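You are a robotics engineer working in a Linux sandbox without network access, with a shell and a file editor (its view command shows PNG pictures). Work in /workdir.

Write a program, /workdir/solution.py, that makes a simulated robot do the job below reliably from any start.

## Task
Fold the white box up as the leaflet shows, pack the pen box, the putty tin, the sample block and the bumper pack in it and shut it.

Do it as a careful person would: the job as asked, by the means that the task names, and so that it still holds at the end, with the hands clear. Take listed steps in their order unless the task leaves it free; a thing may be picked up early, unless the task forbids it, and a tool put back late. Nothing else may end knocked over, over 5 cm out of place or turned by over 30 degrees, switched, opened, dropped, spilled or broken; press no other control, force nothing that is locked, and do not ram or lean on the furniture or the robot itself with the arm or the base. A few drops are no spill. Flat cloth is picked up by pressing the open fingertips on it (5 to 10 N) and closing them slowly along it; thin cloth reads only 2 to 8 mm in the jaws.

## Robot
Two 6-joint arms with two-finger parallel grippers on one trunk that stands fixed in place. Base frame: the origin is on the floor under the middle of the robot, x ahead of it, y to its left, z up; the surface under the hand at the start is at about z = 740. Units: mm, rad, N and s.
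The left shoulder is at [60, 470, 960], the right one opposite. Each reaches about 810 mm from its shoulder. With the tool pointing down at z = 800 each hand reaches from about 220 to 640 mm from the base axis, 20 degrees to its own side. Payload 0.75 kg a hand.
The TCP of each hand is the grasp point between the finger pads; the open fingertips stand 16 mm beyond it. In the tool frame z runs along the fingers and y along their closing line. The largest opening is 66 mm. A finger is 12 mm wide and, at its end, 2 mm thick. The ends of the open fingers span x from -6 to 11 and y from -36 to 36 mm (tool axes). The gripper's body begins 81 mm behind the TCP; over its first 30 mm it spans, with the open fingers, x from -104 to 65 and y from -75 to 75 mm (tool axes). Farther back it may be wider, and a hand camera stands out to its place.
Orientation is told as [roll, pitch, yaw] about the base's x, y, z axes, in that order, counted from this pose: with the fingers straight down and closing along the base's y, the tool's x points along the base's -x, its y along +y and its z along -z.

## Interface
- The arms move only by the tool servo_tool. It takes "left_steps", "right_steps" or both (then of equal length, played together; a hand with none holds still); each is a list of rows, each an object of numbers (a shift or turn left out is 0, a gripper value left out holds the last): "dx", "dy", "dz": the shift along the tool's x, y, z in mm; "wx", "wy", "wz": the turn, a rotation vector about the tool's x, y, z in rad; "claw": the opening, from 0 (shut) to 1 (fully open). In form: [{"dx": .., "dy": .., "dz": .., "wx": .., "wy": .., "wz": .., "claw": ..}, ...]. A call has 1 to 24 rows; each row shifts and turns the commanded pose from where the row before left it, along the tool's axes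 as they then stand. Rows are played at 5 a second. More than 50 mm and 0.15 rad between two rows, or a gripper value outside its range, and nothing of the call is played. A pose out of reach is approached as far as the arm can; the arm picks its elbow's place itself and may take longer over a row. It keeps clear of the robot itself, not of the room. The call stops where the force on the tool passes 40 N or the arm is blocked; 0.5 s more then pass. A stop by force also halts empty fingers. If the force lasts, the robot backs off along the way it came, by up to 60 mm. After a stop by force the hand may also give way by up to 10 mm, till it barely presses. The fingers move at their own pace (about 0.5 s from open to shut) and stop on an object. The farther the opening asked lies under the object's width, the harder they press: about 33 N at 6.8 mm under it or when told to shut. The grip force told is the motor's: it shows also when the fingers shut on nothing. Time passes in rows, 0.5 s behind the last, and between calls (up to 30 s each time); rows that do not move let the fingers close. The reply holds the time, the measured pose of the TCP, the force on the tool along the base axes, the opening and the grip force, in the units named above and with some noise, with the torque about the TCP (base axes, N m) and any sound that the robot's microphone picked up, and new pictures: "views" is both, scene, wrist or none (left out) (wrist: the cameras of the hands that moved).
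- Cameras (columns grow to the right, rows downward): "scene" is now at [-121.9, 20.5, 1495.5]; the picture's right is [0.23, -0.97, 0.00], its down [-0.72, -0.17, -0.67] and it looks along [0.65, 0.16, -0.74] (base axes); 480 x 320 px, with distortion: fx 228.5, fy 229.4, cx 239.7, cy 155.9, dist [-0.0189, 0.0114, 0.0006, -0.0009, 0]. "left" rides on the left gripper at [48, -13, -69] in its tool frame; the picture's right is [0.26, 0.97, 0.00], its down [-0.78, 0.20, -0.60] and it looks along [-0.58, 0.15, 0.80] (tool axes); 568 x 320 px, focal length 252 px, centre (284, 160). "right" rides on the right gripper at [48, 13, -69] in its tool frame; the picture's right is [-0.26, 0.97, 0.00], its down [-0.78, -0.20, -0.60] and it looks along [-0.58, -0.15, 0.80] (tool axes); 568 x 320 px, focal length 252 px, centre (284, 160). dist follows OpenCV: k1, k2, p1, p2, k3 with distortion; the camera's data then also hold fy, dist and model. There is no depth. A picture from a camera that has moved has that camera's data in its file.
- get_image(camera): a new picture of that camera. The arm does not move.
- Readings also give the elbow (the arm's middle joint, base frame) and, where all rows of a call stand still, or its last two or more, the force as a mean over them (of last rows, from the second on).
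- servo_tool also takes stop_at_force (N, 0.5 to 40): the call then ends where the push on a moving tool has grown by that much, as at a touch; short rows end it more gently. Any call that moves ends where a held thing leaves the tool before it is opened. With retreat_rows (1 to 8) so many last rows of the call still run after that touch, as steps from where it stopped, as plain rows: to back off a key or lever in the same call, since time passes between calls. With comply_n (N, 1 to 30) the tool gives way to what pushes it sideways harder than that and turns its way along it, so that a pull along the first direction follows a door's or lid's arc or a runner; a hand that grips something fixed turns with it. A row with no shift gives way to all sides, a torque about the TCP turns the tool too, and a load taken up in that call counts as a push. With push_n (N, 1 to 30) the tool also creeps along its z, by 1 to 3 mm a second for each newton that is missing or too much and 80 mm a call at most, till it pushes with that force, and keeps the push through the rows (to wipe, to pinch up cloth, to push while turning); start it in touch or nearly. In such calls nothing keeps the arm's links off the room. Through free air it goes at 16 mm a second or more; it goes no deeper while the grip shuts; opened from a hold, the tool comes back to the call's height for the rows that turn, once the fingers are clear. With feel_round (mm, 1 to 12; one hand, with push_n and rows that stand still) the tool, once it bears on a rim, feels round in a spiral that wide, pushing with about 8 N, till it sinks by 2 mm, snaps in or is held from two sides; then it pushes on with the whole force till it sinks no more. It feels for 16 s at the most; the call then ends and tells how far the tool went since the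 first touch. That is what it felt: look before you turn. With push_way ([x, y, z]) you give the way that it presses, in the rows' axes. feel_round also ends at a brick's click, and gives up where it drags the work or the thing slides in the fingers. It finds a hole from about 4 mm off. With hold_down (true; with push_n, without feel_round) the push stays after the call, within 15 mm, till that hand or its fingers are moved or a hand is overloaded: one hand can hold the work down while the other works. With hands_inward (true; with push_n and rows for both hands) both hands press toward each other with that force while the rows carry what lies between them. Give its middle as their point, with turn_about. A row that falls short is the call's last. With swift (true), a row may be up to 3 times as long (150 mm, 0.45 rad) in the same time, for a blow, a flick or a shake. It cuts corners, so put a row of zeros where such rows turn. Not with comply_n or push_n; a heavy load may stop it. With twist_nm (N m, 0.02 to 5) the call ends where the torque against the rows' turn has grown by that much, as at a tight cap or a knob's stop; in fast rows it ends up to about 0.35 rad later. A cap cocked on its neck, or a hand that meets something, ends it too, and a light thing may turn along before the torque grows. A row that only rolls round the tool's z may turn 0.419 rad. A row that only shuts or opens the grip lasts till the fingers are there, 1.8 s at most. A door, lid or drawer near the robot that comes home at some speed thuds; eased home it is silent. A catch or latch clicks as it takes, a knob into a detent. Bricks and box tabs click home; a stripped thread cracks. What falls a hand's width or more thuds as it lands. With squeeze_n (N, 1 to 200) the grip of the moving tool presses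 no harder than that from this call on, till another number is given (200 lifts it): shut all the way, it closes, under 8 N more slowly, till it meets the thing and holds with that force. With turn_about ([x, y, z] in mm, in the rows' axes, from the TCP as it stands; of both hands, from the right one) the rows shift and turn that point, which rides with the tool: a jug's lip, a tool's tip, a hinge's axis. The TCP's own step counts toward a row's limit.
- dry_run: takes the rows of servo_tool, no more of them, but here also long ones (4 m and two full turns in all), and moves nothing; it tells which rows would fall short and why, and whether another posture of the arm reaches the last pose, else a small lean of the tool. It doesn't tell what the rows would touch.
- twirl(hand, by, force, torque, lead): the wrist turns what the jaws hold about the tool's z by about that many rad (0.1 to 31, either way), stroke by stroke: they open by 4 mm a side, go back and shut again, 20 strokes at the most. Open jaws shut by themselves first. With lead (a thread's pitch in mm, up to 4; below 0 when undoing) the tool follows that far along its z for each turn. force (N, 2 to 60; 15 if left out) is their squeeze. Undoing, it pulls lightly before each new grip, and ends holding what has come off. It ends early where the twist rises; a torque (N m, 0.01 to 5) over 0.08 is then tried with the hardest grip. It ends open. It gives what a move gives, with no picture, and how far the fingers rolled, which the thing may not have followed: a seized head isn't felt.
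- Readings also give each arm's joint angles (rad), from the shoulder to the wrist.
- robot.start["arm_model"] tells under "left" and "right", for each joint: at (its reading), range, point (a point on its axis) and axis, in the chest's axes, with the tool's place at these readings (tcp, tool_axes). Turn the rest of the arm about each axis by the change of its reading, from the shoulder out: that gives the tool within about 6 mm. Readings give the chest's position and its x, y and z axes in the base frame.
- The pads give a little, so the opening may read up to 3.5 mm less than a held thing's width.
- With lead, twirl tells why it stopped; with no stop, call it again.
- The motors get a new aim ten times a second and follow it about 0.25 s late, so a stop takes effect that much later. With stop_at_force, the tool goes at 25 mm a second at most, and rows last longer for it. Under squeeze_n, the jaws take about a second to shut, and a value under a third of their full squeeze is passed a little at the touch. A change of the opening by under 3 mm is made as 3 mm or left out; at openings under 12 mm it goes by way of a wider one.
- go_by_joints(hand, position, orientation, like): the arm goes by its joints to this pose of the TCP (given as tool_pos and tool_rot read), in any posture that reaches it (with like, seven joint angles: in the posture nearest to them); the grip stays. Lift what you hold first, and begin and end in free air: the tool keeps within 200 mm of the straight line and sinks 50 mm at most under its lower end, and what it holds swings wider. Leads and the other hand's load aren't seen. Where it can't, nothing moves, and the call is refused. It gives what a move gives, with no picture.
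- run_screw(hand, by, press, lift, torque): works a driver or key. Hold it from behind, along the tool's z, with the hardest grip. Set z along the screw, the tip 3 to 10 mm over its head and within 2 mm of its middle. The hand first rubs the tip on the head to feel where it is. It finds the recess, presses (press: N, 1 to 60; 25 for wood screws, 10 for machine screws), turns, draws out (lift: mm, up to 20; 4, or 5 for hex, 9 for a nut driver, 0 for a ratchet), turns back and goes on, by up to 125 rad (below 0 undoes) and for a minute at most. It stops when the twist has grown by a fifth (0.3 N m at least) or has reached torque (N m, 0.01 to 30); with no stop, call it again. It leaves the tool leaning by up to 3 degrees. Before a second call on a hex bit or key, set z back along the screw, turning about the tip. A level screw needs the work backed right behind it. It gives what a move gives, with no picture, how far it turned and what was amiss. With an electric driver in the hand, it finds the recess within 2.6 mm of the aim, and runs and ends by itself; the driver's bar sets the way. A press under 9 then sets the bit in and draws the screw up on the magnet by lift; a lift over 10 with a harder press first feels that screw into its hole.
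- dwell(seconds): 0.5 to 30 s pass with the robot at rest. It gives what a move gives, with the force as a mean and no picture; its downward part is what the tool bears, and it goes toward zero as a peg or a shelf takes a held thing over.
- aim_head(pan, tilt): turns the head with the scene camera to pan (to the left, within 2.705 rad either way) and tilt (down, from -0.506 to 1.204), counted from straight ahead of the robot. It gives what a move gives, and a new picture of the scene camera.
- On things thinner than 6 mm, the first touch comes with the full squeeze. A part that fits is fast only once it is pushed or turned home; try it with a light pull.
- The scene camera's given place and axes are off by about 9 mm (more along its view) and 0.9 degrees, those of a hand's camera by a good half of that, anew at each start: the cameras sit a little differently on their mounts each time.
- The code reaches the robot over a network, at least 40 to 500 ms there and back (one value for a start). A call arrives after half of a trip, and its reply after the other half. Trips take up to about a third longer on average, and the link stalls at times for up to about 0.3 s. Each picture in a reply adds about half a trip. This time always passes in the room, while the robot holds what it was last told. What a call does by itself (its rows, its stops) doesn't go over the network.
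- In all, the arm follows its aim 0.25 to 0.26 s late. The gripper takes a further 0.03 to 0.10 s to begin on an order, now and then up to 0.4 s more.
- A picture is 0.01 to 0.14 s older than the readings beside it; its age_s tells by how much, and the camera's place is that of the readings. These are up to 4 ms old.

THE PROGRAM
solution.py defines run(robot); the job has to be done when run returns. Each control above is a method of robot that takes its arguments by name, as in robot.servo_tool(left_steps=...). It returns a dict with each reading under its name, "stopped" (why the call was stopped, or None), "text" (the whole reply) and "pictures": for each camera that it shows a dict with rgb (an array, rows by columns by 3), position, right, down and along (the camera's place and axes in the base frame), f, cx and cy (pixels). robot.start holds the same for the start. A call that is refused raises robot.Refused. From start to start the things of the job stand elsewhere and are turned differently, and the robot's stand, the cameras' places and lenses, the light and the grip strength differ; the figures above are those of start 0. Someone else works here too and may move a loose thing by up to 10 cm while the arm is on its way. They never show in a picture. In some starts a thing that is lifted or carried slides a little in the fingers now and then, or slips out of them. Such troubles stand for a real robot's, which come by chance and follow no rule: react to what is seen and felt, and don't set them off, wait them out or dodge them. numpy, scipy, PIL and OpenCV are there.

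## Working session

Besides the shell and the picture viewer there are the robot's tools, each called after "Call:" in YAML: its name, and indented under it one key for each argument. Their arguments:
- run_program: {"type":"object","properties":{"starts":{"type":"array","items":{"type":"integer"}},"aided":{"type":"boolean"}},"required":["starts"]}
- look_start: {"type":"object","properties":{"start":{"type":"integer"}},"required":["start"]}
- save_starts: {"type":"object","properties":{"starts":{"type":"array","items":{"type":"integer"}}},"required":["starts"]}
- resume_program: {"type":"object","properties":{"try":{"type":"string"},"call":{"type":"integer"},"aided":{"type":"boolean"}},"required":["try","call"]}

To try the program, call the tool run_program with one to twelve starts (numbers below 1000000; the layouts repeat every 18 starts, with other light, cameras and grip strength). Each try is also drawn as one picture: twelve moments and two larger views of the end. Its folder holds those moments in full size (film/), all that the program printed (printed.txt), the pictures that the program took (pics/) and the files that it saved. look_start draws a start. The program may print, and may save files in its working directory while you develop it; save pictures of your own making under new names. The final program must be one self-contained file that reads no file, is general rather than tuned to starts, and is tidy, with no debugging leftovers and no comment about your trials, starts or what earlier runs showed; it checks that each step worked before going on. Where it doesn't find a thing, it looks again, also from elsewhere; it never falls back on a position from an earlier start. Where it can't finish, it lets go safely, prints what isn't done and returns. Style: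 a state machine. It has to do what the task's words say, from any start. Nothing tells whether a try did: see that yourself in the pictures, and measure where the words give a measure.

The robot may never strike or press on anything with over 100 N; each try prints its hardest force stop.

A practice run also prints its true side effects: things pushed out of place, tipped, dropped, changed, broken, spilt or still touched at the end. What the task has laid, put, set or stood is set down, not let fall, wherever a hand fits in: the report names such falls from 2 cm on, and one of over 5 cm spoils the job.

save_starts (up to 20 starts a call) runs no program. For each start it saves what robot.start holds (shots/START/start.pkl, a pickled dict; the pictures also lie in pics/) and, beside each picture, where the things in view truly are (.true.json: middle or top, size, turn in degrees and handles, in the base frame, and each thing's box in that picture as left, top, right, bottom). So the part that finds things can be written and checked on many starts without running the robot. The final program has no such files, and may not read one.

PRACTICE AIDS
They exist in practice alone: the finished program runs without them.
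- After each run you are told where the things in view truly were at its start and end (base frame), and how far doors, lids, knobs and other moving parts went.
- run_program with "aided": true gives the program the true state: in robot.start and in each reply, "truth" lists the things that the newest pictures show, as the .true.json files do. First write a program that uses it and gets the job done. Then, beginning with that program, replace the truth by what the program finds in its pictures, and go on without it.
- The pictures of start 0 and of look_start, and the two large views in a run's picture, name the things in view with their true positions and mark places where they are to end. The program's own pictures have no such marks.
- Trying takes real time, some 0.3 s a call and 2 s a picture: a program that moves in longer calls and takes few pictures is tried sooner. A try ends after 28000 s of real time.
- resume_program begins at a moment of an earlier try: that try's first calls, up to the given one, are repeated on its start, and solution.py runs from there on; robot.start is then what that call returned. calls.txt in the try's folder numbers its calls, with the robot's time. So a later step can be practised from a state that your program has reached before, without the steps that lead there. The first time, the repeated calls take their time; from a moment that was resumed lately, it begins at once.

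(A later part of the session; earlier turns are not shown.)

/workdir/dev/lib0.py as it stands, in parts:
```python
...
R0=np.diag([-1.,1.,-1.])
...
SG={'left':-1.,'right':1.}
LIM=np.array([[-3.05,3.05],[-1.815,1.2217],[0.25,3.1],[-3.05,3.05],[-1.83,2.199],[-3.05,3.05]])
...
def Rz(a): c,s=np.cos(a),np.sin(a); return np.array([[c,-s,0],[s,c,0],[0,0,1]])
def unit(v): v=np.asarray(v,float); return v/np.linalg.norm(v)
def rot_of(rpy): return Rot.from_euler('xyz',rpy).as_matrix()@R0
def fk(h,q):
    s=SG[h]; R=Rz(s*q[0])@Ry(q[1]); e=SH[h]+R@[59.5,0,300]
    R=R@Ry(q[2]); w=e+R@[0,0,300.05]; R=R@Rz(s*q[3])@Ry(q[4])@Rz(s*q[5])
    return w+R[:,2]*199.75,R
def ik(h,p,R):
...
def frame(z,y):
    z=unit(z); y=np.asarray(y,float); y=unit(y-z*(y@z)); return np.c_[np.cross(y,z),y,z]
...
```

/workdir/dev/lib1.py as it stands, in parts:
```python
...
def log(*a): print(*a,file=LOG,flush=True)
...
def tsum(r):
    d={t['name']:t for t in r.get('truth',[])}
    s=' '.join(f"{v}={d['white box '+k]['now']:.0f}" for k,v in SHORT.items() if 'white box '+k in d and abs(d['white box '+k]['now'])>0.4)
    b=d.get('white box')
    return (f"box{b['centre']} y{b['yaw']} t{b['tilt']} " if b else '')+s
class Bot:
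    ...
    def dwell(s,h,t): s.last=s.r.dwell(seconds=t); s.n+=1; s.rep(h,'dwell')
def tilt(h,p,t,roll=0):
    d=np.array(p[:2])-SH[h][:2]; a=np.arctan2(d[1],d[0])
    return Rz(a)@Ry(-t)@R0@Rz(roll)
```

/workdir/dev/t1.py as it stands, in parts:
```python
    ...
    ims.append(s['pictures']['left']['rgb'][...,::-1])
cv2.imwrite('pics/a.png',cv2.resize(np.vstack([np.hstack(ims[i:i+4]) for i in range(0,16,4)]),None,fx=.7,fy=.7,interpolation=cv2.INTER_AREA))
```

Call:
run_program:
  starts: [7]
  aided: true

```text
start 7: the program ran to its end; ended at 242 s after 254 calls; force stops 0; side effects: none; picture: runs/007_start7/film.png
truly, at the start (base frame, mm): white box middle [451.0, 83.0, 741.0], turned 4.0 degrees; pen box middle [373.0, 570.0, 750.0], turned -3.0 degrees; white box inside top [451.0, 85.0, 743.0], turned 4.0 degrees; putty tin middle [581.0, 472.0, 750.0], turned 105.0 degrees; sample block middle [383.0, -263.0, 749.0], turned 127.0 degrees; bumper pack middle [561.0, -231.0, 750.0], turned -160.0 degrees; white box left front ear middle [344.0, -47.0, 741.0], turned to -0.0 degrees (shut 90.0, open 0.0); white box left lid wing middle [329.0, 316.0, 741.0], turned to 0.0 degrees (shut 90.0, open 0.0); white box lid middle [435.0, 320.0, 741.0], turned to 0.0 degrees (shut 90.0, open 0.0); white box left back ear middle [327.0, 195.0, 741.0], turned to 0.0 degrees (shut 90.0, open 0.0); white box left side middle [335.0, 75.0, 741.0], turned to 0.0 degrees (shut 90.0, open 0.0); white box back wall middle [443.0, 204.0, 741.0], turned to -0.0 degrees (shut 90.0, open 0.0); white box lid flap middle [428.0, 431.0, 741.0], turned to 0.0 degrees (shut 90.0, open 0.0); white box wall top middle [461.0, -66.0, 741.0], turned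 to -0.0 degrees (shut 90.0, open 0.0); white box front wall middle [459.0, -38.0, 741.0], turned to -0.0 degrees (shut 90.0, open 0.0); white box inner wall middle [463.0, -93.0, 741.0], turned to 0.0 degrees (shut 90.0, open 0.0)
truly, at the end (base frame, mm): white box middle [451.0, 83.0, 741.0], turned 4.0 degrees; pen box middle [373.0, 570.0, 750.0], turned -3.0 degrees; white box inside top [451.0, 85.0, 743.0], turned 4.0 degrees; putty tin middle [581.0, 472.0, 750.0], turned 105.0 degrees; sample block middle [383.0, -263.0, 749.0], turned 127.0 degrees; bumper pack middle [561.0, -231.0, 750.0], turned -160.0 degrees; white box back wall middle [443.0, 204.0, 741.0], turned to -0.0 degrees (shut 90.0, open 0.0); white box right back ear middle [559.0, 211.0, 741.0], turned to 0.0 degrees (shut 90.0, open 0.0); white box right side middle [567.0, 91.0, 741.0], turned to 0.0 degrees (shut 90.0, open 0.0); white box left back ear middle [327.0, 195.0, 741.0], turned to 0.0 degrees (shut 90.0, open 0.0); white box left side middle [335.0, 75.0, 741.0], turned to 0.0 degrees (shut 90.0, open 0.0); white box lid middle [435.0, 320.0, 741.0], turned to 0.0 degrees (shut 90.0, open 0.0); white box inner wall middle [463.0, -93.0, 741.0], turned to 0.0 degrees (shut 90.0, open 0.0); white box left front ear middle [344.0, -47.0, 741.0], turned to -0.0 degrees (shut 90.0, open 0.0); white box front wall middle [459.0, -38.0, 741.0], turned to -0.0 degrees (shut 90.0, open 0.0); white box wall top middle [461.0, -66.0, 741.0], turned to -0.0 degrees (shut 90.0, open 0.0)
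truly, parts that move: white box left front ear turns from 90 (shut) to 0 (open) degrees: -0 at the start, -0 to -0 on the way, -0 at the end; white box left lid wing turns from 90 (shut) to 0 (open) degrees: 0 at the start, 0 to 0 on the way, 0 at the end; white box lid turns from 90 (shut) to 0 (open) degrees: 0 at the start, 0 to 0 on the way, 0 at the end; white box left back ear turns from 90 (shut) to 0 (open) degrees: 0 at the start, 0 to 0 on the way, 0 at the end; white box left side turns from 90 (shut) to 0 (open) degrees: 0 at the start, 0 to 0 on the way, 0 at the end; white box back wall turns from 90 (shut) to 0 (open) degrees: -0 at the start, -0 to -0 on the way, -0 at the end; white box lid flap turns from 90 (shut) to 0 (open) degrees: 0 at the start, 0 to 0 on the way, 0 at the end; white box wall top turns from 90 (shut) to 0 (open) degrees: -0 at the start, -0 to -0 on the way, -0 at the end
```

```bash
cd /workdir; python3 -c "import matplotlib; print(matplotlib.__version__)"; cat > dev/plot.py <<'EOF'
import numpy as np, cv2
COL=[(200,0,0),(0,0,220),(0,150,0),(0,140,220),(160,0,160),(100,100,100),(160,160,0)]
def panel(series,title='',w=480,h=240,line=True):
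    im=np.full((h,w,3),255,np.uint8)
    S=[(np.arange(len(s)),np.array(s)) if not isinstance(s,tuple) else (np.array(s[0]),np.array(s[1])) for s in series]
    x0=min(s[0].min() for s in S);x1=max(s[0].max() for s in S);y0=min(s[1].min() for s in S);y1=max(s[1].max() for s in S)
    T=lambda x,y:(int(40+(x-x0)/(x1-x0+1e-9)*(w-50)),int(h-20-(y-y0)/(y1-y0+1e-9)*(h-40)))
    def ticks(a,b):
        st=10**np.floor(np.log10((b-a+1e-9)/2)); st*=1 if (b-a)/st<8 else 2 if (b-a)/st<15 else 5
        return np.arange(np.ceil(a/st)*st,b,st)
    for y in ticks(y0,y1): cv2.line(im,T(x0,y),T(x1,y),(220,220,220)); cv2.putText(im,'%g'%round(y,5),(0,T(x0,y)[1]+4),0,.35,(0,0,0))
    for x in ticks(x0,x1): cv2.line(im,T(x,y0),T(x,y1),(220,220,220)); cv2.putText(im,'%g'%round(x,5),(T(x,y0)[0]-8,h-5),0,.35,(0,0,0))
    for (X,Y),c in zip(S,COL):
        P=[T(x,y) for x,y in zip(X,Y)]
        if line: cv2.polylines(im,[np.array(P)],False,c,1,cv2.LINE_AA)
        for p in P: cv2.circle(im,p,2,c,-1)
    cv2.putText(im,title,(45,12),0,.45,(0,0,0))
    return im
def grid(ims,n,path='pics/a.png',scale=1):
    ims=list(ims);H=max(i.shape[0] for i in ims);W=max(i.shape[1] for i in ims)
    ims=[np.pad(i,((0,H-i.shape[0]),(0,W-i.shape[1]),(0,0))) for i in ims]
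    ims+=[np.zeros_like(ims[0])]*(-len(ims)%n)
    im=np.vstack([np.hstack(ims[i:i+n]) for i in range(0,len(ims),n)])
    if scale!=1: im=cv2.resize(im,None,fx=scale,fy=scale,interpolation=cv2.INTER_AREA if scale<1 else cv2.INTER_CUBIC)
    cv2.imwrite(path,im)
EOF
cat > dev/t2.py <<'EOF'
import sys,glob; sys.path.insert(0,'dev')
from lib0 import *
from plot import *
q0,out=pickle.load(open(sorted(glob.glob('runs/*'))[-1]+'/out.pkl','rb'))
def jac(h,q):
    p,R=fk(h,q);J=np.zeros((6,6))
    for j in range(6):
        d=np.zeros(6);d[j]=1e-5;p2,R2=fk(h,q+d);J[:,j]=np.r_[(p2-p)/1000,Rot.from_matrix(R2@R.T).as_rotvec()]/1e-5
    return J
ims=[]
for j in range(6):
  for h in q0:
    seg=out[42*j:42*j+42]
    c=np.array([d[j] for d,r in seg])*1000
    Q=np.array([ik(h,np.array(r[h+'_tool_pos']),rot_of(r[h+'_tool_rot'])) for d,r in seg])
    Q2=np.array([np.delete(r[h+'_joint angles'],2) for d,r in seg])
    tau=np.array([jac(h,q).T@np.r_[r[h+'_ft_force'],r[h+'_wrist_torque']] for q,(d,r) in zip(Q,seg)])
    ims+=[panel([c,(Q[:,j]-q0[h][j])*1000,(Q2[:,j]-q0[h][j])*1000],f'{h} j{j}'),panel([tau[:,j]],'tau')]
grid(ims,4)
EOF
python3 dev/t2.py
```

```text
Traceback (most recent call last):
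  File "<string>", line 1, in <module>
    import matplotlib; print(matplotlib.__version__)
    ^^^^^^^^^^^^^^^^^
ModuleNotFoundError: No module named 'matplotlib'
```

View /workdir/pics/a.png

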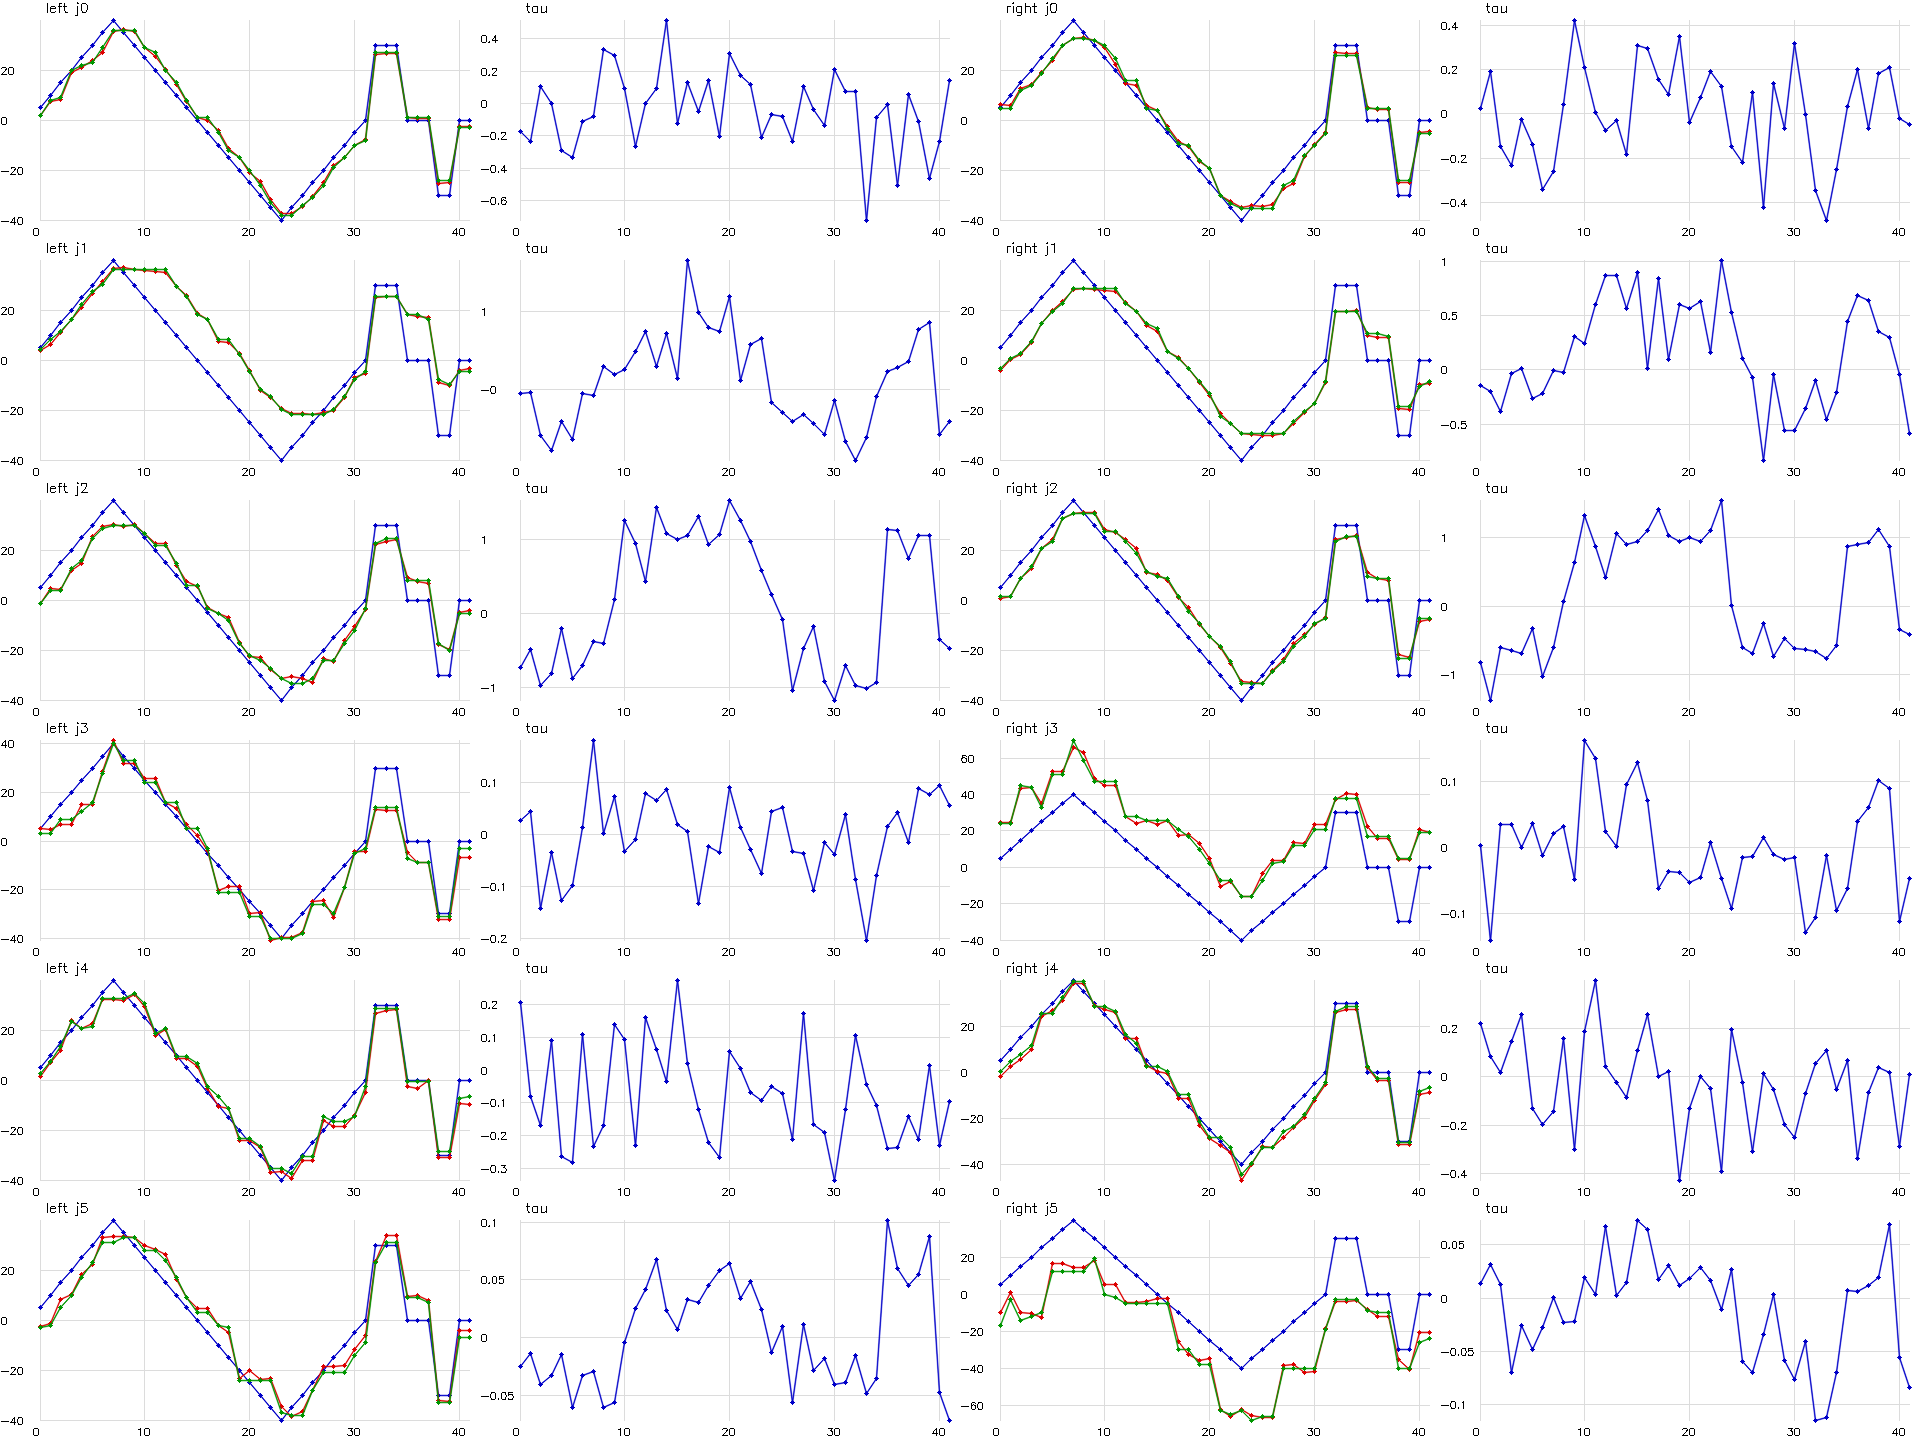

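```bash
cd /workdir; cat > dev/lib2.py <<'EOF'
HANDS=('left','right')
PLAY=np.array([0.0035,0.011,0.0075,0.002,0.002,0.007])
def wrap(a): return (a+np.pi)%(2*np.pi)-np.pi
def ikn(h,p,R,near):
    q=ik(h,p,R)
    if q is None: raise RuntimeError(f'unreachable {h} {p}')
    q2=q.copy(); q2[3]=wrap(q[3]+np.pi); q2[4]=-q[4]; q2[5]=wrap(q[5]+np.pi)
    return q if abs(q-near).sum()<abs(q2-near).sum() else q2
def rotvec(R): return Rot.from_matrix(R).as_rotvec()
def expm(w): return Rot.from_rotvec(w).as_matrix()
DATA=[]
class Rig:
    def __init__(s,robot):
        s.r=robot; s.last=robot.start; s.n=0
        s.cmd={h:s.meas(h) for h in HANDS}
        s.q={h:s.qm(h) for h in HANDS}
        s.lead={h:np.zeros(6) for h in HANDS}; s.bias={h:np.zeros(6) for h in HANDS}
    def meas(s,h): return np.array(s.last[h+'_tool_pos']),rot_of(s.last[h+'_tool_rot'])
    def qm(s,h): return ikn(h,*s.meas(h),np.delete(s.last[h+'_joint angles'],2))
    def pose(s,h): return fk(h,s.q[h])
    def sync(s,h,p,R):
        s.last=s.r.go_by_joints(hand=h,position=[float(v) for v in p],orientation=[float(v) for v in Rot.from_matrix(R@R0).as_euler('xyz')]); s.n+=1
        s.cmd[h]=(np.array(p,float),R); s.q[h]=ikn(h,np.array(p,float),R,s.qm(h)); s.lead[h][:]=0; s.rep(h,'sync')
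    def rep(s,h,tag=''):
        m=s.meas(h);p,R=s.pose(h)
        extra=[l for l in s.last['text'].split('\n') if l.split(':')[0] not in s.last or 'sound' in l]
        log(s.n,tag,h[0],'t%.0f'%s.last['time'],'at',m[0].round(1),'e',(m[0]-p).round(1),np.degrees(rotvec(m[1]@R.T)).round(1),'F',np.round(s.last[h+'_ft_force']),'op',s.last[h+'_opening'],s.last['stopped'] or '',extra or '',tsum(s.last))
    def play(s,paths,claws={},tag='',**kw):
        n=max(len(v) for v in paths.values()); rows={}
        for h,Q in paths.items():
            rows[h]=[]
            for i in range(n):
                q=Q[min(i,len(Q)-1)]
                s.lead[h]=np.clip(s.lead[h]+(q-s.q[h])/0.001,-1,1); s.q[h]=q
                p,R=fk(h,q+s.lead[h]*PLAY+s.bias[h]); p0,Ra=s.cmd[h]
                r=dict(zip(['dx','dy','dz','wx','wy','wz'],map(float,[*(Ra.T@(p-p0)),*rotvec(Ra.T@R)])))
                c=claws.get(h)
                if c is not None: r['claw']=float(np.atleast_1d(c)[min(i,np.size(c)-1)])
                rows[h].append(r); s.cmd[h]=(p,R)
        for i in range(0,n,24):
            s.last=s.r.servo_tool(**{h+'_steps':v[i:i+24] for h,v in rows.items()},**(kw if i+24>=n else {})); s.n+=1
        for h in paths:
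            s.rep(h,tag); DATA.append((h,s.q[h].copy(),s.lead[h].copy(),s.bias[h].copy(),s.last))
    def line(s,h,p,R=None,step=35):
        p0,Ra=s.pose(h); R=Ra if R is None else R; w=rotvec(Ra.T@R); p=np.array(p,float)
        n=int(max(np.linalg.norm(p-p0)/step,np.linalg.norm(w)/0.11))+1
        Q=[s.q[h]]
        for i in range(1,n+1): Q.append(ikn(h,p0+(p-p0)*i/n,Ra@expm(w*i/n),Q[-1]))
        return Q[1:]
    def go(s,h,p,R=None,claw=None,step=30,**kw): s.play({h:s.line(h,p,R,step)},{h:claw},**kw)
    def path(s,h,poses,claw=None,**kw):
        Q=[s.q[h]]
        for p,R in poses: Q.append(ikn(h,p,R,Q[-1]))
        s.play({h:Q[1:]},{h:claw},**kw)
    def rel(s,h,d,**kw): s.go(h,s.pose(h)[0]+d,**kw)
    def settle(s,h,n=2,**kw):
        for i in range(n):
            e=s.q[h]-s.qm(h)
            if np.linalg.norm(s.pose(h)[0]-s.meas(h)[0])<1: break
            s.bias[h]+=e; s.lead[h]=np.clip(s.lead[h]+e/0.001,-1,1)
            s.play({h:[s.q[h]]},tag='settle',**kw)
EOF
cat dev/lib0.py dev/lib1.py dev/lib2.py > solution.py; cat >> solution.py <<'EOF'
def run(robot):
    b=Rig(robot)
    b.sync('left',[350,300,1000],R0); b.sync('right',[300,-150,1000],R0)
    B=lambda x,y,z: np.array([451,83,740.])+Rz(0.068)@[x,y,z]
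    p=B(0,70,80)
    b.go('left',p,tilt('left',p,0.2),claw=0)
    b.go('left',B(0,70,30),views='scene'); b.settle('left')
    b.rel('left',[0,0,-25],step=5)
    t=0.35
    R=Rz(0.068)@frame([np.sin(t),0,-np.cos(t)],[-1,0,0])
    tip=np.array([2,33,16.])
    b.go('right',B(-155,-60,60)-R@tip,R)
    b.go('right',B(-155,-60,6)-R@tip,R); b.settle('right')
    for i in range(5): b.rel('right',[0,0,-2])
    for i in range(8): b.rel('right',[3,0,0],views='wrist' if i%7==0 else 'none')
    for i in range(4): b.rel('right',[0.5,0,3],views='both' if i%4==3 else 'none')
    for a in range(20,121,20):
        b.path('right',[(B(-91.5-43*np.cos(x),-60,43*np.sin(x))-R@tip,R) for x in np.radians([a-10,a-5,a])],views='wrist' if a%40==0 else 'none')
    b.rel('right',[-30,0,0]);b.rel('right',[-20,0,0]);b.rel('right',[0,0,70],views='scene')
    b.last=robot.dwell(seconds=5)
    b.rep('left')
EOF
cat > dev/last.sh <<'EOF'
ls -d /workdir/runs/* | tail -1
EOF
chmod +x dev/last.sh
```

```text
(no output)
```

Call:
run_program:
  starts: [7]
  aided: true

```text
start 7: the program ran to its end; ended at 51 s after 38 calls; force stops 0; side effects: kit box is still touched; picture: runs/008_start7/film.png
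truly, at the start (base frame, mm): white box middle [451.0, 83.0, 741.0], turned 4.0 degrees; pen box middle [373.0, 570.0, 750.0], turned -3.0 degrees; white box inside top [451.0, 85.0, 743.0], turned 4.0 degrees; putty tin middle [581.0, 472.0, 750.0], turned 105.0 degrees; sample block middle [383.0, -263.0, 749.0], turned 127.0 degrees; bumper pack middle [561.0, -231.0, 750.0], turned -160.0 degrees; white box left front ear middle [344.0, -47.0, 741.0], turned to -0.0 degrees (shut 90.0, open 0.0); white box left lid wing middle [329.0, 316.0, 741.0], turned to 0.0 degrees (shut 90.0, open 0.0); white box lid middle [435.0, 320.0, 741.0], turned to 0.0 degrees (shut 90.0, open 0.0); white box left back ear middle [327.0, 195.0, 741.0], turned to 0.0 degrees (shut 90.0, open 0.0); white box left side middle [335.0, 75.0, 741.0], turned to 0.0 degrees (shut 90.0, open 0.0); white box back wall middle [443.0, 204.0, 741.0], turned to -0.0 degrees (shut 90.0, open 0.0); white box lid flap middle [428.0, 431.0, 741.0], turned to 0.0 degrees (shut 90.0, open 0.0); white box wall top middle [461.0, -66.0, 741.0], turned to -0.0 degrees (shut 90.0, open 0.0); white box front wall middle [459.0, -38.0, 741.0], turned to -0.0 degrees (shut 90.0, open 0.0); white box inner wall middle [463.0, -93.0, 741.0], turned to 0.0 degrees (shut 90.0, open 0.0)
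truly, at the end (base frame, mm): white box middle [462.0, 76.0, 741.0], turned 4.0 degrees; pen box middle [373.0, 570.0, 750.0], turned -3.0 degrees; white box inside top [462.0, 77.0, 743.0], turned 4.0 degrees; putty tin middle [581.0, 472.0, 750.0], turned 105.0 degrees; sample block middle [383.0, -263.0, 749.0], turned 127.0 degrees; white box back wall middle [453.0, 197.0, 741.0], turned to 0.0 degrees (shut 90.0, open 0.0); white box left back ear middle [337.0, 187.0, 742.0], turned to 0.0 degrees (shut 90.0, open 0.0); white box right back ear middle [568.0, 205.0, 742.0], turned to 0.0 degrees (shut 90.0, open 0.0); white box left side middle [346.0, 67.0, 742.0], turned to 0.0 degrees (shut 90.0, open 0.0); white box right side middle [578.0, 85.0, 742.0], turned to 0.0 degrees (shut 90.0, open 0.0); white box left front ear middle [356.0, -55.0, 742.0], turned to 0.0 degrees (shut 90.0, open 0.0); white box lid middle [444.0, 312.0, 741.0], turned to -0.0 degrees (shut 90.0, open 0.0); white box front wall middle [472.0, -45.0, 742.0], turned to 0.0 degrees (shut 90.0, open 0.0); white box wall top middle [474.0, -73.0, 742.0], turned to -0.0 degrees (shut 90.0, open 0.0); white box left lid wing middle [338.0, 307.0, 742.0], turned to 0.0 degrees (shut 90.0, open 0.0); white box right lid wing middle [549.0, 324.0, 742.0], turned to 0.0 degrees (shut 90.0, open 0.0)
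truly, parts that move: white box left front ear turns from 90 (shut) to 0 (open) degrees: -0 at the start, -0 to -0 on the way, 0 at the end; white box left lid wing turns from 90 (shut) to 0 (open) degrees: 0 at the start, 0 to 0 on the way, 0 at the end; white box lid turns from 90 (shut) to 0 (open) degrees: 0 at the start, 0 to 0 on the way, -0 at the end; white box left back ear turns from 90 (shut) to 0 (open) degrees: 0 at the start, 0 to 0 on the way, 0 at the end; white box left side turns from 90 (shut) to 0 (open) degrees: 0 at the start, 0 to 0 on the way, 0 at the end; white box back wall turns from 90 (shut) to 0 (open) degrees: -0 at the start, -0 to -0 on the way, 0 at the end; white box lid flap turns from 90 (shut) to 0 (open) degrees: 0 at the start, 0 to 0 on the way, 0 at the end; white box wall top turns from 90 (shut) to 0 (open) degrees: -0 at the start, -0 to -0 on the way, -0 at the end
```

```bash
cd /workdir; cat $(dev/last.sh)/log.txt | sed 's/box\[451.0, 83.0, 741.0\] y4.0 t0//'
```

```text
1 sync l t1 at [350.  302.  998.1] e [ 0.   2.  -1.9] [ 0.3  0.5 -0.1] F [1. 0. 1.] op 66.0    
2 sync r t3 at [ 298.8 -148.1  988.5] e [ -1.2   1.9 -11.5] [-1.4  1.  -0.3] F [3. 4. 1.] op 66.0    
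3  l t5 at [438.5 158.7 807.9] e [ -7.7   5.9 -12.1] [1.1 1.2 0.1] F [-4.  3.  1.] op 0.0    
4  l t6 at [439.8 157.7 759.8] e [ -6.4   4.9 -10.2] [0.9 1.2 0.1] F [-2.  1.  8.] op 0.0    
5 settle l t7 at [445.1 152.6 766.6] e [-1.1 -0.2 -3.4] [ 0.4  0.3 -0.2] F [ 1. -0. -2.] op 0.0   box[451.0, 83.0, 742.0] y4.0 t0 
6 settle l t8 at [447.3 152.5 770.1] e [ 1.1 -0.3  0.1] [-0.2 -0.1 -0.3] F [ 3. -2. -2.] op 0.0   box[451.0, 83.0, 742.0] y4.0 t0 
7  l t10 at [452.2 149.5 759.6] e [ 6.  -3.3 14.6] [-0.9 -1.  -0.3] F [-8.  6. 18.] op 0.0   box[457.0, 78.0, 741.0] y4.0 t0 
8  r t14 at [322.6  12.1 810.6] e [ -3.2  -4.2 -15.7] [-1.7  0.7 -0. ] F [-2. -5.  1.] op 66.0   box[458.0, 78.0, 741.0] y4.0 t0 
9  r t15 at [322.1  11.5 767. ] e [-3.7 -4.8 -5.3] [-1.5  0.2  0.3] F [-3. -5. 16.] op 66.0   box[458.0, 78.0, 741.0] y4.0 t0 
10 settle r t16 at [325.3  16.7 768.9] e [-0.5  0.4 -3.4] [ 0.5  0.4 -0.3] F [-1. -2. -0.] op 66.0   box[458.0, 78.0, 741.0] y4.0 t0 
11 settle r t17 at [326.9  14.8 769.5] e [ 1.1 -1.5 -2.8] [-0.2 -0.1 -0.1] F [-1. -4. -1.] op 66.0   box[458.0, 77.0, 741.0] y4.0 t0 
12  r t18 at [326.9  16.  767.8] e [ 1.1 -0.3 -2.5] [ 0.  -0.2  0.1] F [-1. -4.  1.] op 66.0   box[458.0, 77.0, 741.0] y4.0 t0 
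13  r t19 at [326.9  16.1 767.3] e [ 1.1 -0.2 -1. ] [ 0.  -0.2  0.1] F [-2. -5.  4.] op 66.0   box[458.0, 77.0, 741.0] y4.0 t0 
14  r t20 at [327.   16.2 767.3] e [ 1.2 -0.1  1. ] [-0.  -0.2  0. ] F [ -5. -10.   8.] op 66.0   box[458.0, 77.0, 741.0] y4.0 t0 
15  r t21 at [327.3  15.9 767.4] e [ 1.5 -0.4  3.1] [-0.  -0.2  0. ] F [ -4. -11.  12.] op 66.0   box[458.0, 77.0, 741.0] y4.0 t0 
16  r t22 at [327.4  16.  767.4] e [ 1.6 -0.3  5.1] [-0.  -0.2  0.1] F [ -6. -12.  15.] op 66.0   box[458.0, 77.0, 741.0] y4.0 t0 
17  r t23 at [327.4  16.2 767.4] e [-1.4 -0.1  5.1] [-0.2 -0.1  0.3] F [ -7. -12.  14.] op 66.0   box[459.0, 77.0, 741.0] y4.0 t0 
18  r t24 at [327.6  17.  767.1] e [-4.2  0.7  4.8] [-0.6  0.1  0.8] F [ -8. -15.  16.] op 66.0   box[459.0, 77.0, 741.0] y4.0 t0 
19  r t25 at [328.6  18.3 767.2] e [-6.2  2.   4.9] [-0.7  0.3  1. ] F [ -8. -13.  16.] op 66.0   box[459.0, 77.0, 741.0] y4.0 t0 
20  r t26 at [329.2  19.3 767.3] e [-8.6  3.   5. ] [-0.7  0.3  1.2] F [ -9. -12.  16.] op 66.0   box[459.0, 77.0, 741.0] y4.0 t0 
21  r t27 at [330.5  20.8 766.8] e [-10.3   4.5   4.5] [-0.6  0.4  1.3] F [-10. -13.  16.] op 66.0   box[459.0, 77.0, 741.0] y4.0 t0 
22  r t28 at [331.9  22.  767. ] e [-11.9   5.7   4.7] [-0.6  0.4  1.4] F [ -9. -11.  15.] op 66.0   box[459.0, 77.0, 741.0] y4.0 t0 
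23  r t28 at [332.1  22.2 766.9] e [-14.7   5.9   4.6] [-0.4  0.5  1.6] F [-10. -11.  14.] op 66.0   box[459.0, 77.0, 741.0] y4.0 t0 
24  r t29 at [333.8  23.8 766.9] e [-16.    7.5   4.6] [-0.3  0.5  1.8] F [-10. -11.  15.] op 66.0   box[459.0, 77.0, 741.0] y4.0 t0 
25  r t30 at [348.1  18.5 768. ] e [-2.2  2.2  2.7] [-0.   0.2  0.5] F [-4. -4.  1.] op 66.0   box[461.0, 76.0, 741.0] y4.0 t0 
26  r t31 at [348.4  17.9 768.1] e [-2.4  1.6 -0.2] [-0.1  0.2  0.4] F [-2. -2. -0.] op 66.0   box[461.0, 76.0, 741.0] y4.0 t0 
27  r t32 at [348.7  17.3 768.7] e [-2.6  1.  -2.6] [-0.5  0.2  0.5] F [-2. -2. -1.] op 66.0   box[461.0, 76.0, 741.0] y4.0 t0 
28  r t33 at [348.8  16.9 768.9] e [-3.   0.6 -5.4] [-0.6  0.2  0.6] F [-1. -0. -1.] op 66.0   box[461.0, 76.0, 741.0] y4.0 t0 
29  r t35 at [348.8  15.3 771.8] e [ 0.  -2.6 -9.3] [-0.9  0.3  0. ] F [ 0.  2. -2.] op 66.0   box[462.0, 76.0, 741.0] y5.0 t0 
30  r t36 at [356.2  15.4 784.2] e [-0.  -3.  -9.8] [-1.   0.2  0.2] F [ 0. -0. -3.] op 66.0   box[462.0, 76.0, 741.0] y4.0 t0 
31  r t38 at [367.5  16.5 796.3] e [-0.2 -2.7 -7.3] [-0.8  0.2  0.2] F [-3. -5.  0.] op 66.0   box[462.0, 76.0, 741.0] y4.0 t0 
32  r t39 at [382.1  18.  803.5] e [ 0.4 -2.1 -5.2] [-0.6  0.1  0.1] F [-3. -6.  1.] op 66.0   box[462.0, 76.0, 741.0] y4.0 t0 
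33  r t40 at [396.   18.8 803.1] e [-0.6 -2.4 -5.6] [-0.7  0.2  0.1] F [-4. -6.  2.] op 66.0   box[462.0, 76.0, 741.0] y4.0 t0 
34  r t42 at [410.2  20.  797. ] e [-0.4 -2.1 -6.6] [-0.7  0.2  0.1] F [-4. -5.  0.] op 66.0   box[462.0, 76.0, 741.0] y4.0 t0 
35  r t43 at [379.4  19.9 792.8] e [ -1.2  -2.2 -10.8] [-0.8  0.6  0.2] F [ 2.  7. -2.] op 66.0   box[462.0, 76.0, 741.0] y4.0 t0 
36  r t44 at [359.4  20.2 794. ] e [-1.2 -1.9 -9.6] [-0.8  0.5  0.2] F [ 3.  6. -2.] op 66.0   box[462.0, 76.0, 741.0] y4.0 t0 
37  r t45 at [359.9  20.2 863.3] e [ -0.7  -1.9 -10.3] [-1.1  0.4  0.2] F [ 0.  0. -2.] op 66.0   box[462.0, 76.0, 741.0] y4.0 t0 
37  l t51 at [456.1 146.7 759.9] e [ 9.9 -6.1 14.9] [-1.3 -1.7 -0.4] F [-3.  2. 14.] op 0.0   box[462.0, 76.0, 741.0] y4.0 t0 
```

```bash
cd /workdir; cat >> dev/lib2.py <<'EOF'
    def jline(s,h,q,step=40):
        q0=s.q[h]; n=1
        while True:
            Q=[q0+(q-q0)*i/n for i in range(n+1)]; T=[fk(h,v) for v in Q]
            if all(np.linalg.norm(a[0]-b[0])<step-18 and np.linalg.norm(rotvec(a[1].T@b[1]))<0.10 for a,b in zip(T,T[1:])): return Q[1:]
            n+=1
HANDPTS=np.array([[0,36,16],[0,-36,16],[-104,25,-81],[-104,-25,-81],[65,0,-69],[0,75,-81],[0,-75,-81],[-115,0,-110]])
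EOF
cat dev/lib0.py dev/lib1.py dev/lib2.py > solution.py; cat >> solution.py <<'EOF'
def run(robot):
    b=Rig(robot)
    t={x['name']:x for x in robot.start['truth']}['white box']
    c=np.array(t['centre']);Rb=Rz(np.radians(t['yaw']))
    rng=np.random.default_rng(int(c[0]))
    b.sync('left',[300,420,1000],R0); b.sync('right',[300,-420,1000],R0)
    out=[]; scene=robot.get_image(camera='scene')
    for h in HANDS:
        home=b.q[h].copy(); k=0; tries=0
        while k<36:
            tries+=1
            p=c+Rb@[rng.uniform(-160,130),rng.uniform(-250,380),rng.uniform(60,190)]
            z=unit([rng.uniform(-.6,1),rng.uniform(-1,1),-1]); R=frame(z,[0,1,0])@Rz(rng.uniform(-3.1,3.1))
            q=ik(h,p,R)
            if q is None or (q<LIM[:,0]+.1).any() or (q>LIM[:,1]-.1).any() or q[4]<.3 or abs(q[3])>1.9 or q[2]<.5: continue
            cp=p+R@[48,13*SG[h],-69]; a=R@unit([-.35,-.15*SG[h],.9])
            if a[2]>-.5: continue
            g=Rb.T@(cp+a*(741-cp[2])/a[2]-c)
            if abs(g[0])>90 or not -150<g[1]<300: continue
            if abs(q-b.q[h]).max()>1.5+tries/2000: continue
            Q=b.jline(h,q,50); P=np.array([T[0]+HANDPTS@T[1].T for T in [fk(h,v) for v in Q]])
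            if P[...,2].min()<790 or P[...,0].max()>c[0]+170 or (P[...,0]<190).any(): continue
            b.play({h:Q+[q]},{h:[0,0,0,0,1,0.66,0.33][k%7]},views='wrist'); out.append((h,b.last)); k+=1; tries=0
        b.rel(h,[0,0,20]); b.play({h:b.jline(h,home,50)})
    pickle.dump((out,DATA,scene),open('out.pkl','wb'))
EOF
```

```text
(no output)
```

Call:
run_program:
  starts: [7,8,4]
  aided: true

```text
start 7: the program ran to its end; ended at 286 s after 87 calls; force stops 0; side effects: none; picture: runs/009_start7/film.png
truly, at the start (base frame, mm): white box middle [451.0, 83.0, 741.0], turned 4.0 degrees; pen box middle [373.0, 570.0, 750.0], turned -3.0 degrees; white box inside top [451.0, 85.0, 743.0], turned 4.0 degrees; putty tin middle [581.0, 472.0, 750.0], turned 105.0 degrees; sample block middle [383.0, -263.0, 749.0], turned 127.0 degrees; bumper pack middle [561.0, -231.0, 750.0], turned -160.0 degrees; white box left front ear middle [344.0, -47.0, 741.0], turned to -0.0 degrees (shut 90.0, open 0.0); white box left lid wing middle [329.0, 316.0, 741.0], turned to 0.0 degrees (shut 90.0, open 0.0); white box lid middle [435.0, 320.0, 741.0], turned to 0.0 degrees (shut 90.0, open 0.0); white box left back ear middle [327.0, 195.0, 741.0], turned to 0.0 degrees (shut 90.0, open 0.0); white box left side middle [335.0, 75.0, 741.0], turned to 0.0 degrees (shut 90.0, open 0.0); white box back wall middle [443.0, 204.0, 741.0], turned to -0.0 degrees (shut 90.0, open 0.0); white box lid flap middle [428.0, 431.0, 741.0], turned to 0.0 degrees (shut 90.0, open 0.0); white box wall top middle [461.0, -66.0, 741.0], turned to -0.0 degrees (shut 90.0, open 0.0); white box front wall middle [459.0, -38.0, 741.0], turned to -0.0 degrees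 (shut 90.0, open 0.0); white box inner wall middle [463.0, -93.0, 741.0], turned to 0.0 degrees (shut 90.0, open 0.0)
truly, at the end (base frame, mm): white box middle [451.0, 83.0, 741.0], turned 4.0 degrees; pen box middle [373.0, 570.0, 750.0], turned -3.0 degrees; white box inside top [451.0, 85.0, 743.0], turned 4.0 degrees; putty tin middle [581.0, 472.0, 750.0], turned 105.0 degrees; sample block middle [383.0, -263.0, 749.0], turned 127.0 degrees; bumper pack middle [561.0, -231.0, 750.0], turned -160.0 degrees; white box left lid wing middle [329.0, 316.0, 741.0], turned to 0.0 degrees (shut 90.0, open 0.0); white box lid flap middle [428.0, 431.0, 741.0], turned to 0.0 degrees (shut 90.0, open 0.0); white box lid middle [435.0, 320.0, 741.0], turned to 0.0 degrees (shut 90.0, open 0.0); white box left back ear middle [327.0, 195.0, 741.0], turned to 0.0 degrees (shut 90.0, open 0.0); white box back wall middle [443.0, 204.0, 741.0], turned to -0.0 degrees (shut 90.0, open 0.0); white box right lid wing middle [541.0, 330.0, 741.0], turned to 0.0 degrees (shut 90.0, open 0.0); white box right back ear middle [559.0, 211.0, 741.0], turned to 0.0 degrees (shut 90.0, open 0.0); white box left side middle [335.0, 75.0, 741.0], turned to 0.0 degrees (shut 90.0, open 0.0); white box inner wall middle [463.0, -93.0, 741.0], turned to 0.0 degrees (shut 90.0, open 0.0)
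truly, parts that move: white box left front ear turns from 90 (shut) to 0 (open) degrees: -0 at the start, -0 to -0 on the way, -0 at the end; white box left lid wing turns from 90 (shut) to 0 (open) degrees: 0 at the start, 0 to 0 on the way, 0 at the end; white box lid turns from 90 (shut) to 0 (open) degrees: 0 at the start, 0 to 0 on the way, 0 at the end; white box left back ear turns from 90 (shut) to 0 (open) degrees: 0 at the start, 0 to 0 on the way, 0 at the end; white box left side turns from 90 (shut) to 0 (open) degrees: 0 at the start, 0 to 0 on the way, 0 at the end; white box back wall turns from 90 (shut) to 0 (open) degrees: -0 at the start, -0 to -0 on the way, -0 at the end; white box lid flap turns from 90 (shut) to 0 (open) degrees: 0 at the start, 0 to 0 on the way, 0 at the end; white box wall top turns from 90 (shut) to 0 (open) degrees: -0 at the start, -0 to -0 on the way, -0 at the end

start 8: the program ran to its end; ended at 266 s after 82 calls; force stops 0; side effects: none; picture: runs/009_start8/film.png
truly, at the start (base frame, mm): white box middle [387.0, -92.0, 741.0], turned 2.0 degrees; pen box middle [407.0, 398.0, 750.0], turned -27.0 degrees; white box inside top [387.0, -90.0, 743.0], turned 2.0 degrees; putty tin middle [562.0, 312.0, 750.0], turned 101.0 degrees; sample block middle [476.0, -541.0, 749.0], turned 115.0 degrees; bumper pack middle [444.0, -418.0, 750.0], turned 6.0 degrees; white box wall top middle [392.0, -241.0, 741.0], turned to -0.0 degrees (shut 90.0, open 0.0); white box front wall middle [391.0, -213.0, 741.0], turned to -0.0 degrees (shut 90.0, open 0.0); white box inner wall middle [393.0, -268.0, 741.0], turned to 0.0 degrees (shut 90.0, open 0.0); white box left front ear middle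 [275.0, -218.0, 741.0], turned to -0.0 degrees (shut 90.0, open 0.0); white box back wall middle [382.0, 29.0, 741.0], turned to -0.0 degrees (shut 90.0, open 0.0); white box left back ear middle [266.0, 25.0, 741.0], turned to 0.0 degrees (shut 90.0, open 0.0); white box lid middle [378.0, 145.0, 741.0], turned to 0.0 degrees (shut 90.0, open 0.0); white box left lid wing middle [272.0, 145.0, 741.0], turned to 0.0 degrees (shut 90.0, open 0.0); white box left side middle [271.0, -96.0, 741.0], turned to 0.0 degrees (shut 90.0, open 0.0); white box right front ear middle [507.0, -210.0, 741.0], turned to -0.0 degrees (shut 90.0, open 0.0)
truly, at the end (base frame, mm): white box middle [387.0, -92.0, 741.0], turned 2.0 degrees; pen box middle [407.0, 398.0, 750.0], turned -27.0 degrees; white box inside top [387.0, -90.0, 743.0], turned 2.0 degrees; putty tin middle [562.0, 312.0, 750.0], turned 101.0 degrees; sample block middle [476.0, -541.0, 749.0], turned 115.0 degrees; bumper pack middle [444.0, -418.0, 750.0], turned 6.0 degrees; white box lid flap middle [374.0, 257.0, 741.0], turned to 0.0 degrees (shut 90.0, open 0.0); white box inner wall middle [393.0, -268.0, 741.0], turned to 0.0 degrees (shut 90.0, open 0.0); white box wall top middle [392.0, -241.0, 741.0], turned to -0.0 degrees (shut 90.0, open 0.0); white box left front ear middle [275.0, -218.0, 741.0], turned to -0.0 degrees (shut 90.0, open 0.0); white box front wall middle [391.0, -213.0, 741.0], turned to -0.0 degrees (shut 90.0, open 0.0); white box left lid wing middle [272.0, 145.0, 741.0], turned to 0.0 degrees (shut 90.0, open 0.0); white box lid middle [378.0, 145.0, 741.0], turned to 0.0 degrees (shut 90.0, open 0.0); white box right front ear middle [507.0, -210.0, 741.0], turned to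 -0.0 degrees (shut 90.0, open 0.0); white box right lid wing middle [484.0, 153.0, 741.0], turned to 0.0 degrees (shut 90.0, open 0.0); white box left side middle [271.0, -96.0, 741.0], turned to 0.0 degrees (shut 90.0, open 0.0)
truly, parts that move: white box wall top turns from 90 (shut) to 0 (open) degrees: -0 at the start, -0 to -0 on the way, -0 at the end; white box front wall turns from 90 (shut) to 0 (open) degrees: -0 at the start, -0 to -0 on the way, -0 at the end; white box inner wall turns from 90 (shut) to 0 (open) degrees: 0 at the start, 0 to 0 on the way, 0 at the end; white box left front ear turns from 90 (shut) to 0 (open) degrees: -0 at the start, -0 to -0 on the way, -0 at the end; white box back wall turns from 90 (shut) to 0 (open) degrees: -0 at the start, -0 to -0 on the way, -0 at the end; white box left back ear turns from 90 (shut) to 0 (open) degrees: 0 at the start, 0 to 0 on the way, 0 at the end; white box lid turns from 90 (shut) to 0 (open) degrees: 0 at the start, 0 to 0 on the way, 0 at the end; white box left lid wing turns from 90 (shut) to 0 (open) degrees: 0 at the start, 0 to 0 on the way, 0 at the end

start 4: the program ran to its end; ended at 303 s after 85 calls; force stops 0; side effects: none; picture: runs/009_start4/film.png
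truly, at the start (base frame, mm): white box middle [449.0, -6.0, 741.0], turned 16.0 degrees; pen box middle [472.0, 529.0, 750.0], turned -97.0 degrees; white box inside top [448.0, -4.0, 743.0], turned 16.0 degrees; putty tin middle [318.0, 403.0, 750.0], turned 50.0 degrees; sample block middle [463.0, -379.0, 749.0], turned 149.0 degrees; bumper pack middle [350.0, -279.0, 750.0], turned 130.0 degrees; white box left front ear middle [372.0, -156.0, 741.0], turned to -0.0 degrees (shut 90.0, open 0.0); white box front wall middle [483.0, -122.0, 741.0], turned to -0.0 degrees (shut 90.0, open 0.0); white box wall top middle [491.0, -149.0, 741.0], turned to -0.0 degrees (shut 90.0, open 0.0); white box inner wall middle [499.0, -175.0, 741.0], turned to 0.0 degrees (shut 90.0, open 0.0); white box left side middle [337.0, -39.0, 741.0], turned to 0.0 degrees (shut 90.0, open 0.0); white box right front ear middle [595.0, -91.0, 741.0], turned to -0.0 degrees (shut 90.0, open 0.0); white box left back ear middle [303.0, 77.0, 741.0], turned to 0.0 degrees (shut 90.0, open 0.0); white box right side middle [560.0, 27.0, 741.0], turned to 0.0 degrees (shut 90.0, open 0.0); white box left lid wing middle [279.0, 195.0, 741.0], turned to 0.0 degrees (shut 90.0, open 0.0); white box lid middle [382.0, 221.0, 741.0], turned to 0.0 degrees (shut 90.0, open 0.0)
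truly, at the end (base frame, mm): white box middle [449.0, -6.0, 741.0], turned 16.0 degrees; pen box middle [472.0, 529.0, 750.0], turned -97.0 degrees; white box inside top [448.0, -4.0, 743.0], turned 16.0 degrees; putty tin middle [318.0, 403.0, 750.0], turned 50.0 degrees; sample block middle [463.0, -379.0, 749.0], turned 149.0 degrees; bumper pack middle [350.0, -279.0, 750.0], turned 130.0 degrees; white box lid flap middle [350.0, 328.0, 741.0], turned to 0.0 degrees (shut 90.0, open 0.0); white box lid middle [382.0, 221.0, 741.0], turned to 0.0 degrees (shut 90.0, open 0.0); white box left lid wing middle [279.0, 195.0, 741.0], turned to 0.0 degrees (shut 90.0, open 0.0); white box right lid wing middle [483.0, 255.0, 741.0], turned to 0.0 degrees (shut 90.0, open 0.0); white box left front ear middle [372.0, -156.0, 741.0], turned to -0.0 degrees (shut 90.0, open 0.0); white box inner wall middle [499.0, -175.0, 741.0], turned to 0.0 degrees (shut 90.0, open 0.0); white box wall top middle [491.0, -149.0, 741.0], turned to -0.0 degrees (shut 90.0, open 0.0); white box back wall middle [414.0, 110.0, 741.0], turned to -0.0 degrees (shut 90.0, open 0.0); white box left back ear middle [303.0, 77.0, 741.0], turned to 0.0 degrees (shut 90.0, open 0.0); white box front wall middle [483.0, -122.0, 741.0], turned to -0.0 degrees (shut 90.0, open 0.0)
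truly, parts that move: white box left front ear turns from 90 (shut) to 0 (open) degrees: -0 at the start, -0 to -0 on the way, -0 at the end; white box front wall turns from 90 (shut) to 0 (open) degrees: -0 at the start, -0 to -0 on the way, -0 at the end; white box wall top turns from 90 (shut) to 0 (open) degrees: -0 at the start, -0 to -0 on the way, -0 at the end; white box inner wall turns from 90 (shut) to 0 (open) degrees: 0 at the start, 0 to 0 on the way, 0 at the end; white box left side turns from 90 (shut) to 0 (open) degrees: 0 at the start, 0 to 0 on the way, 0 at the end; white box right front ear turns from 90 (shut) to 0 (open) degrees: -0 at the start, -0 to -0 on the way, -0 at the end; white box left back ear turns from 90 (shut) to 0 (open) degrees: 0 at the start, 0 to 0 on the way, 0 at the end; white box right side turns from 90 (shut) to 0 (open) degrees: 0 at the start, 0 to 0 on the way, 0 at the end
```

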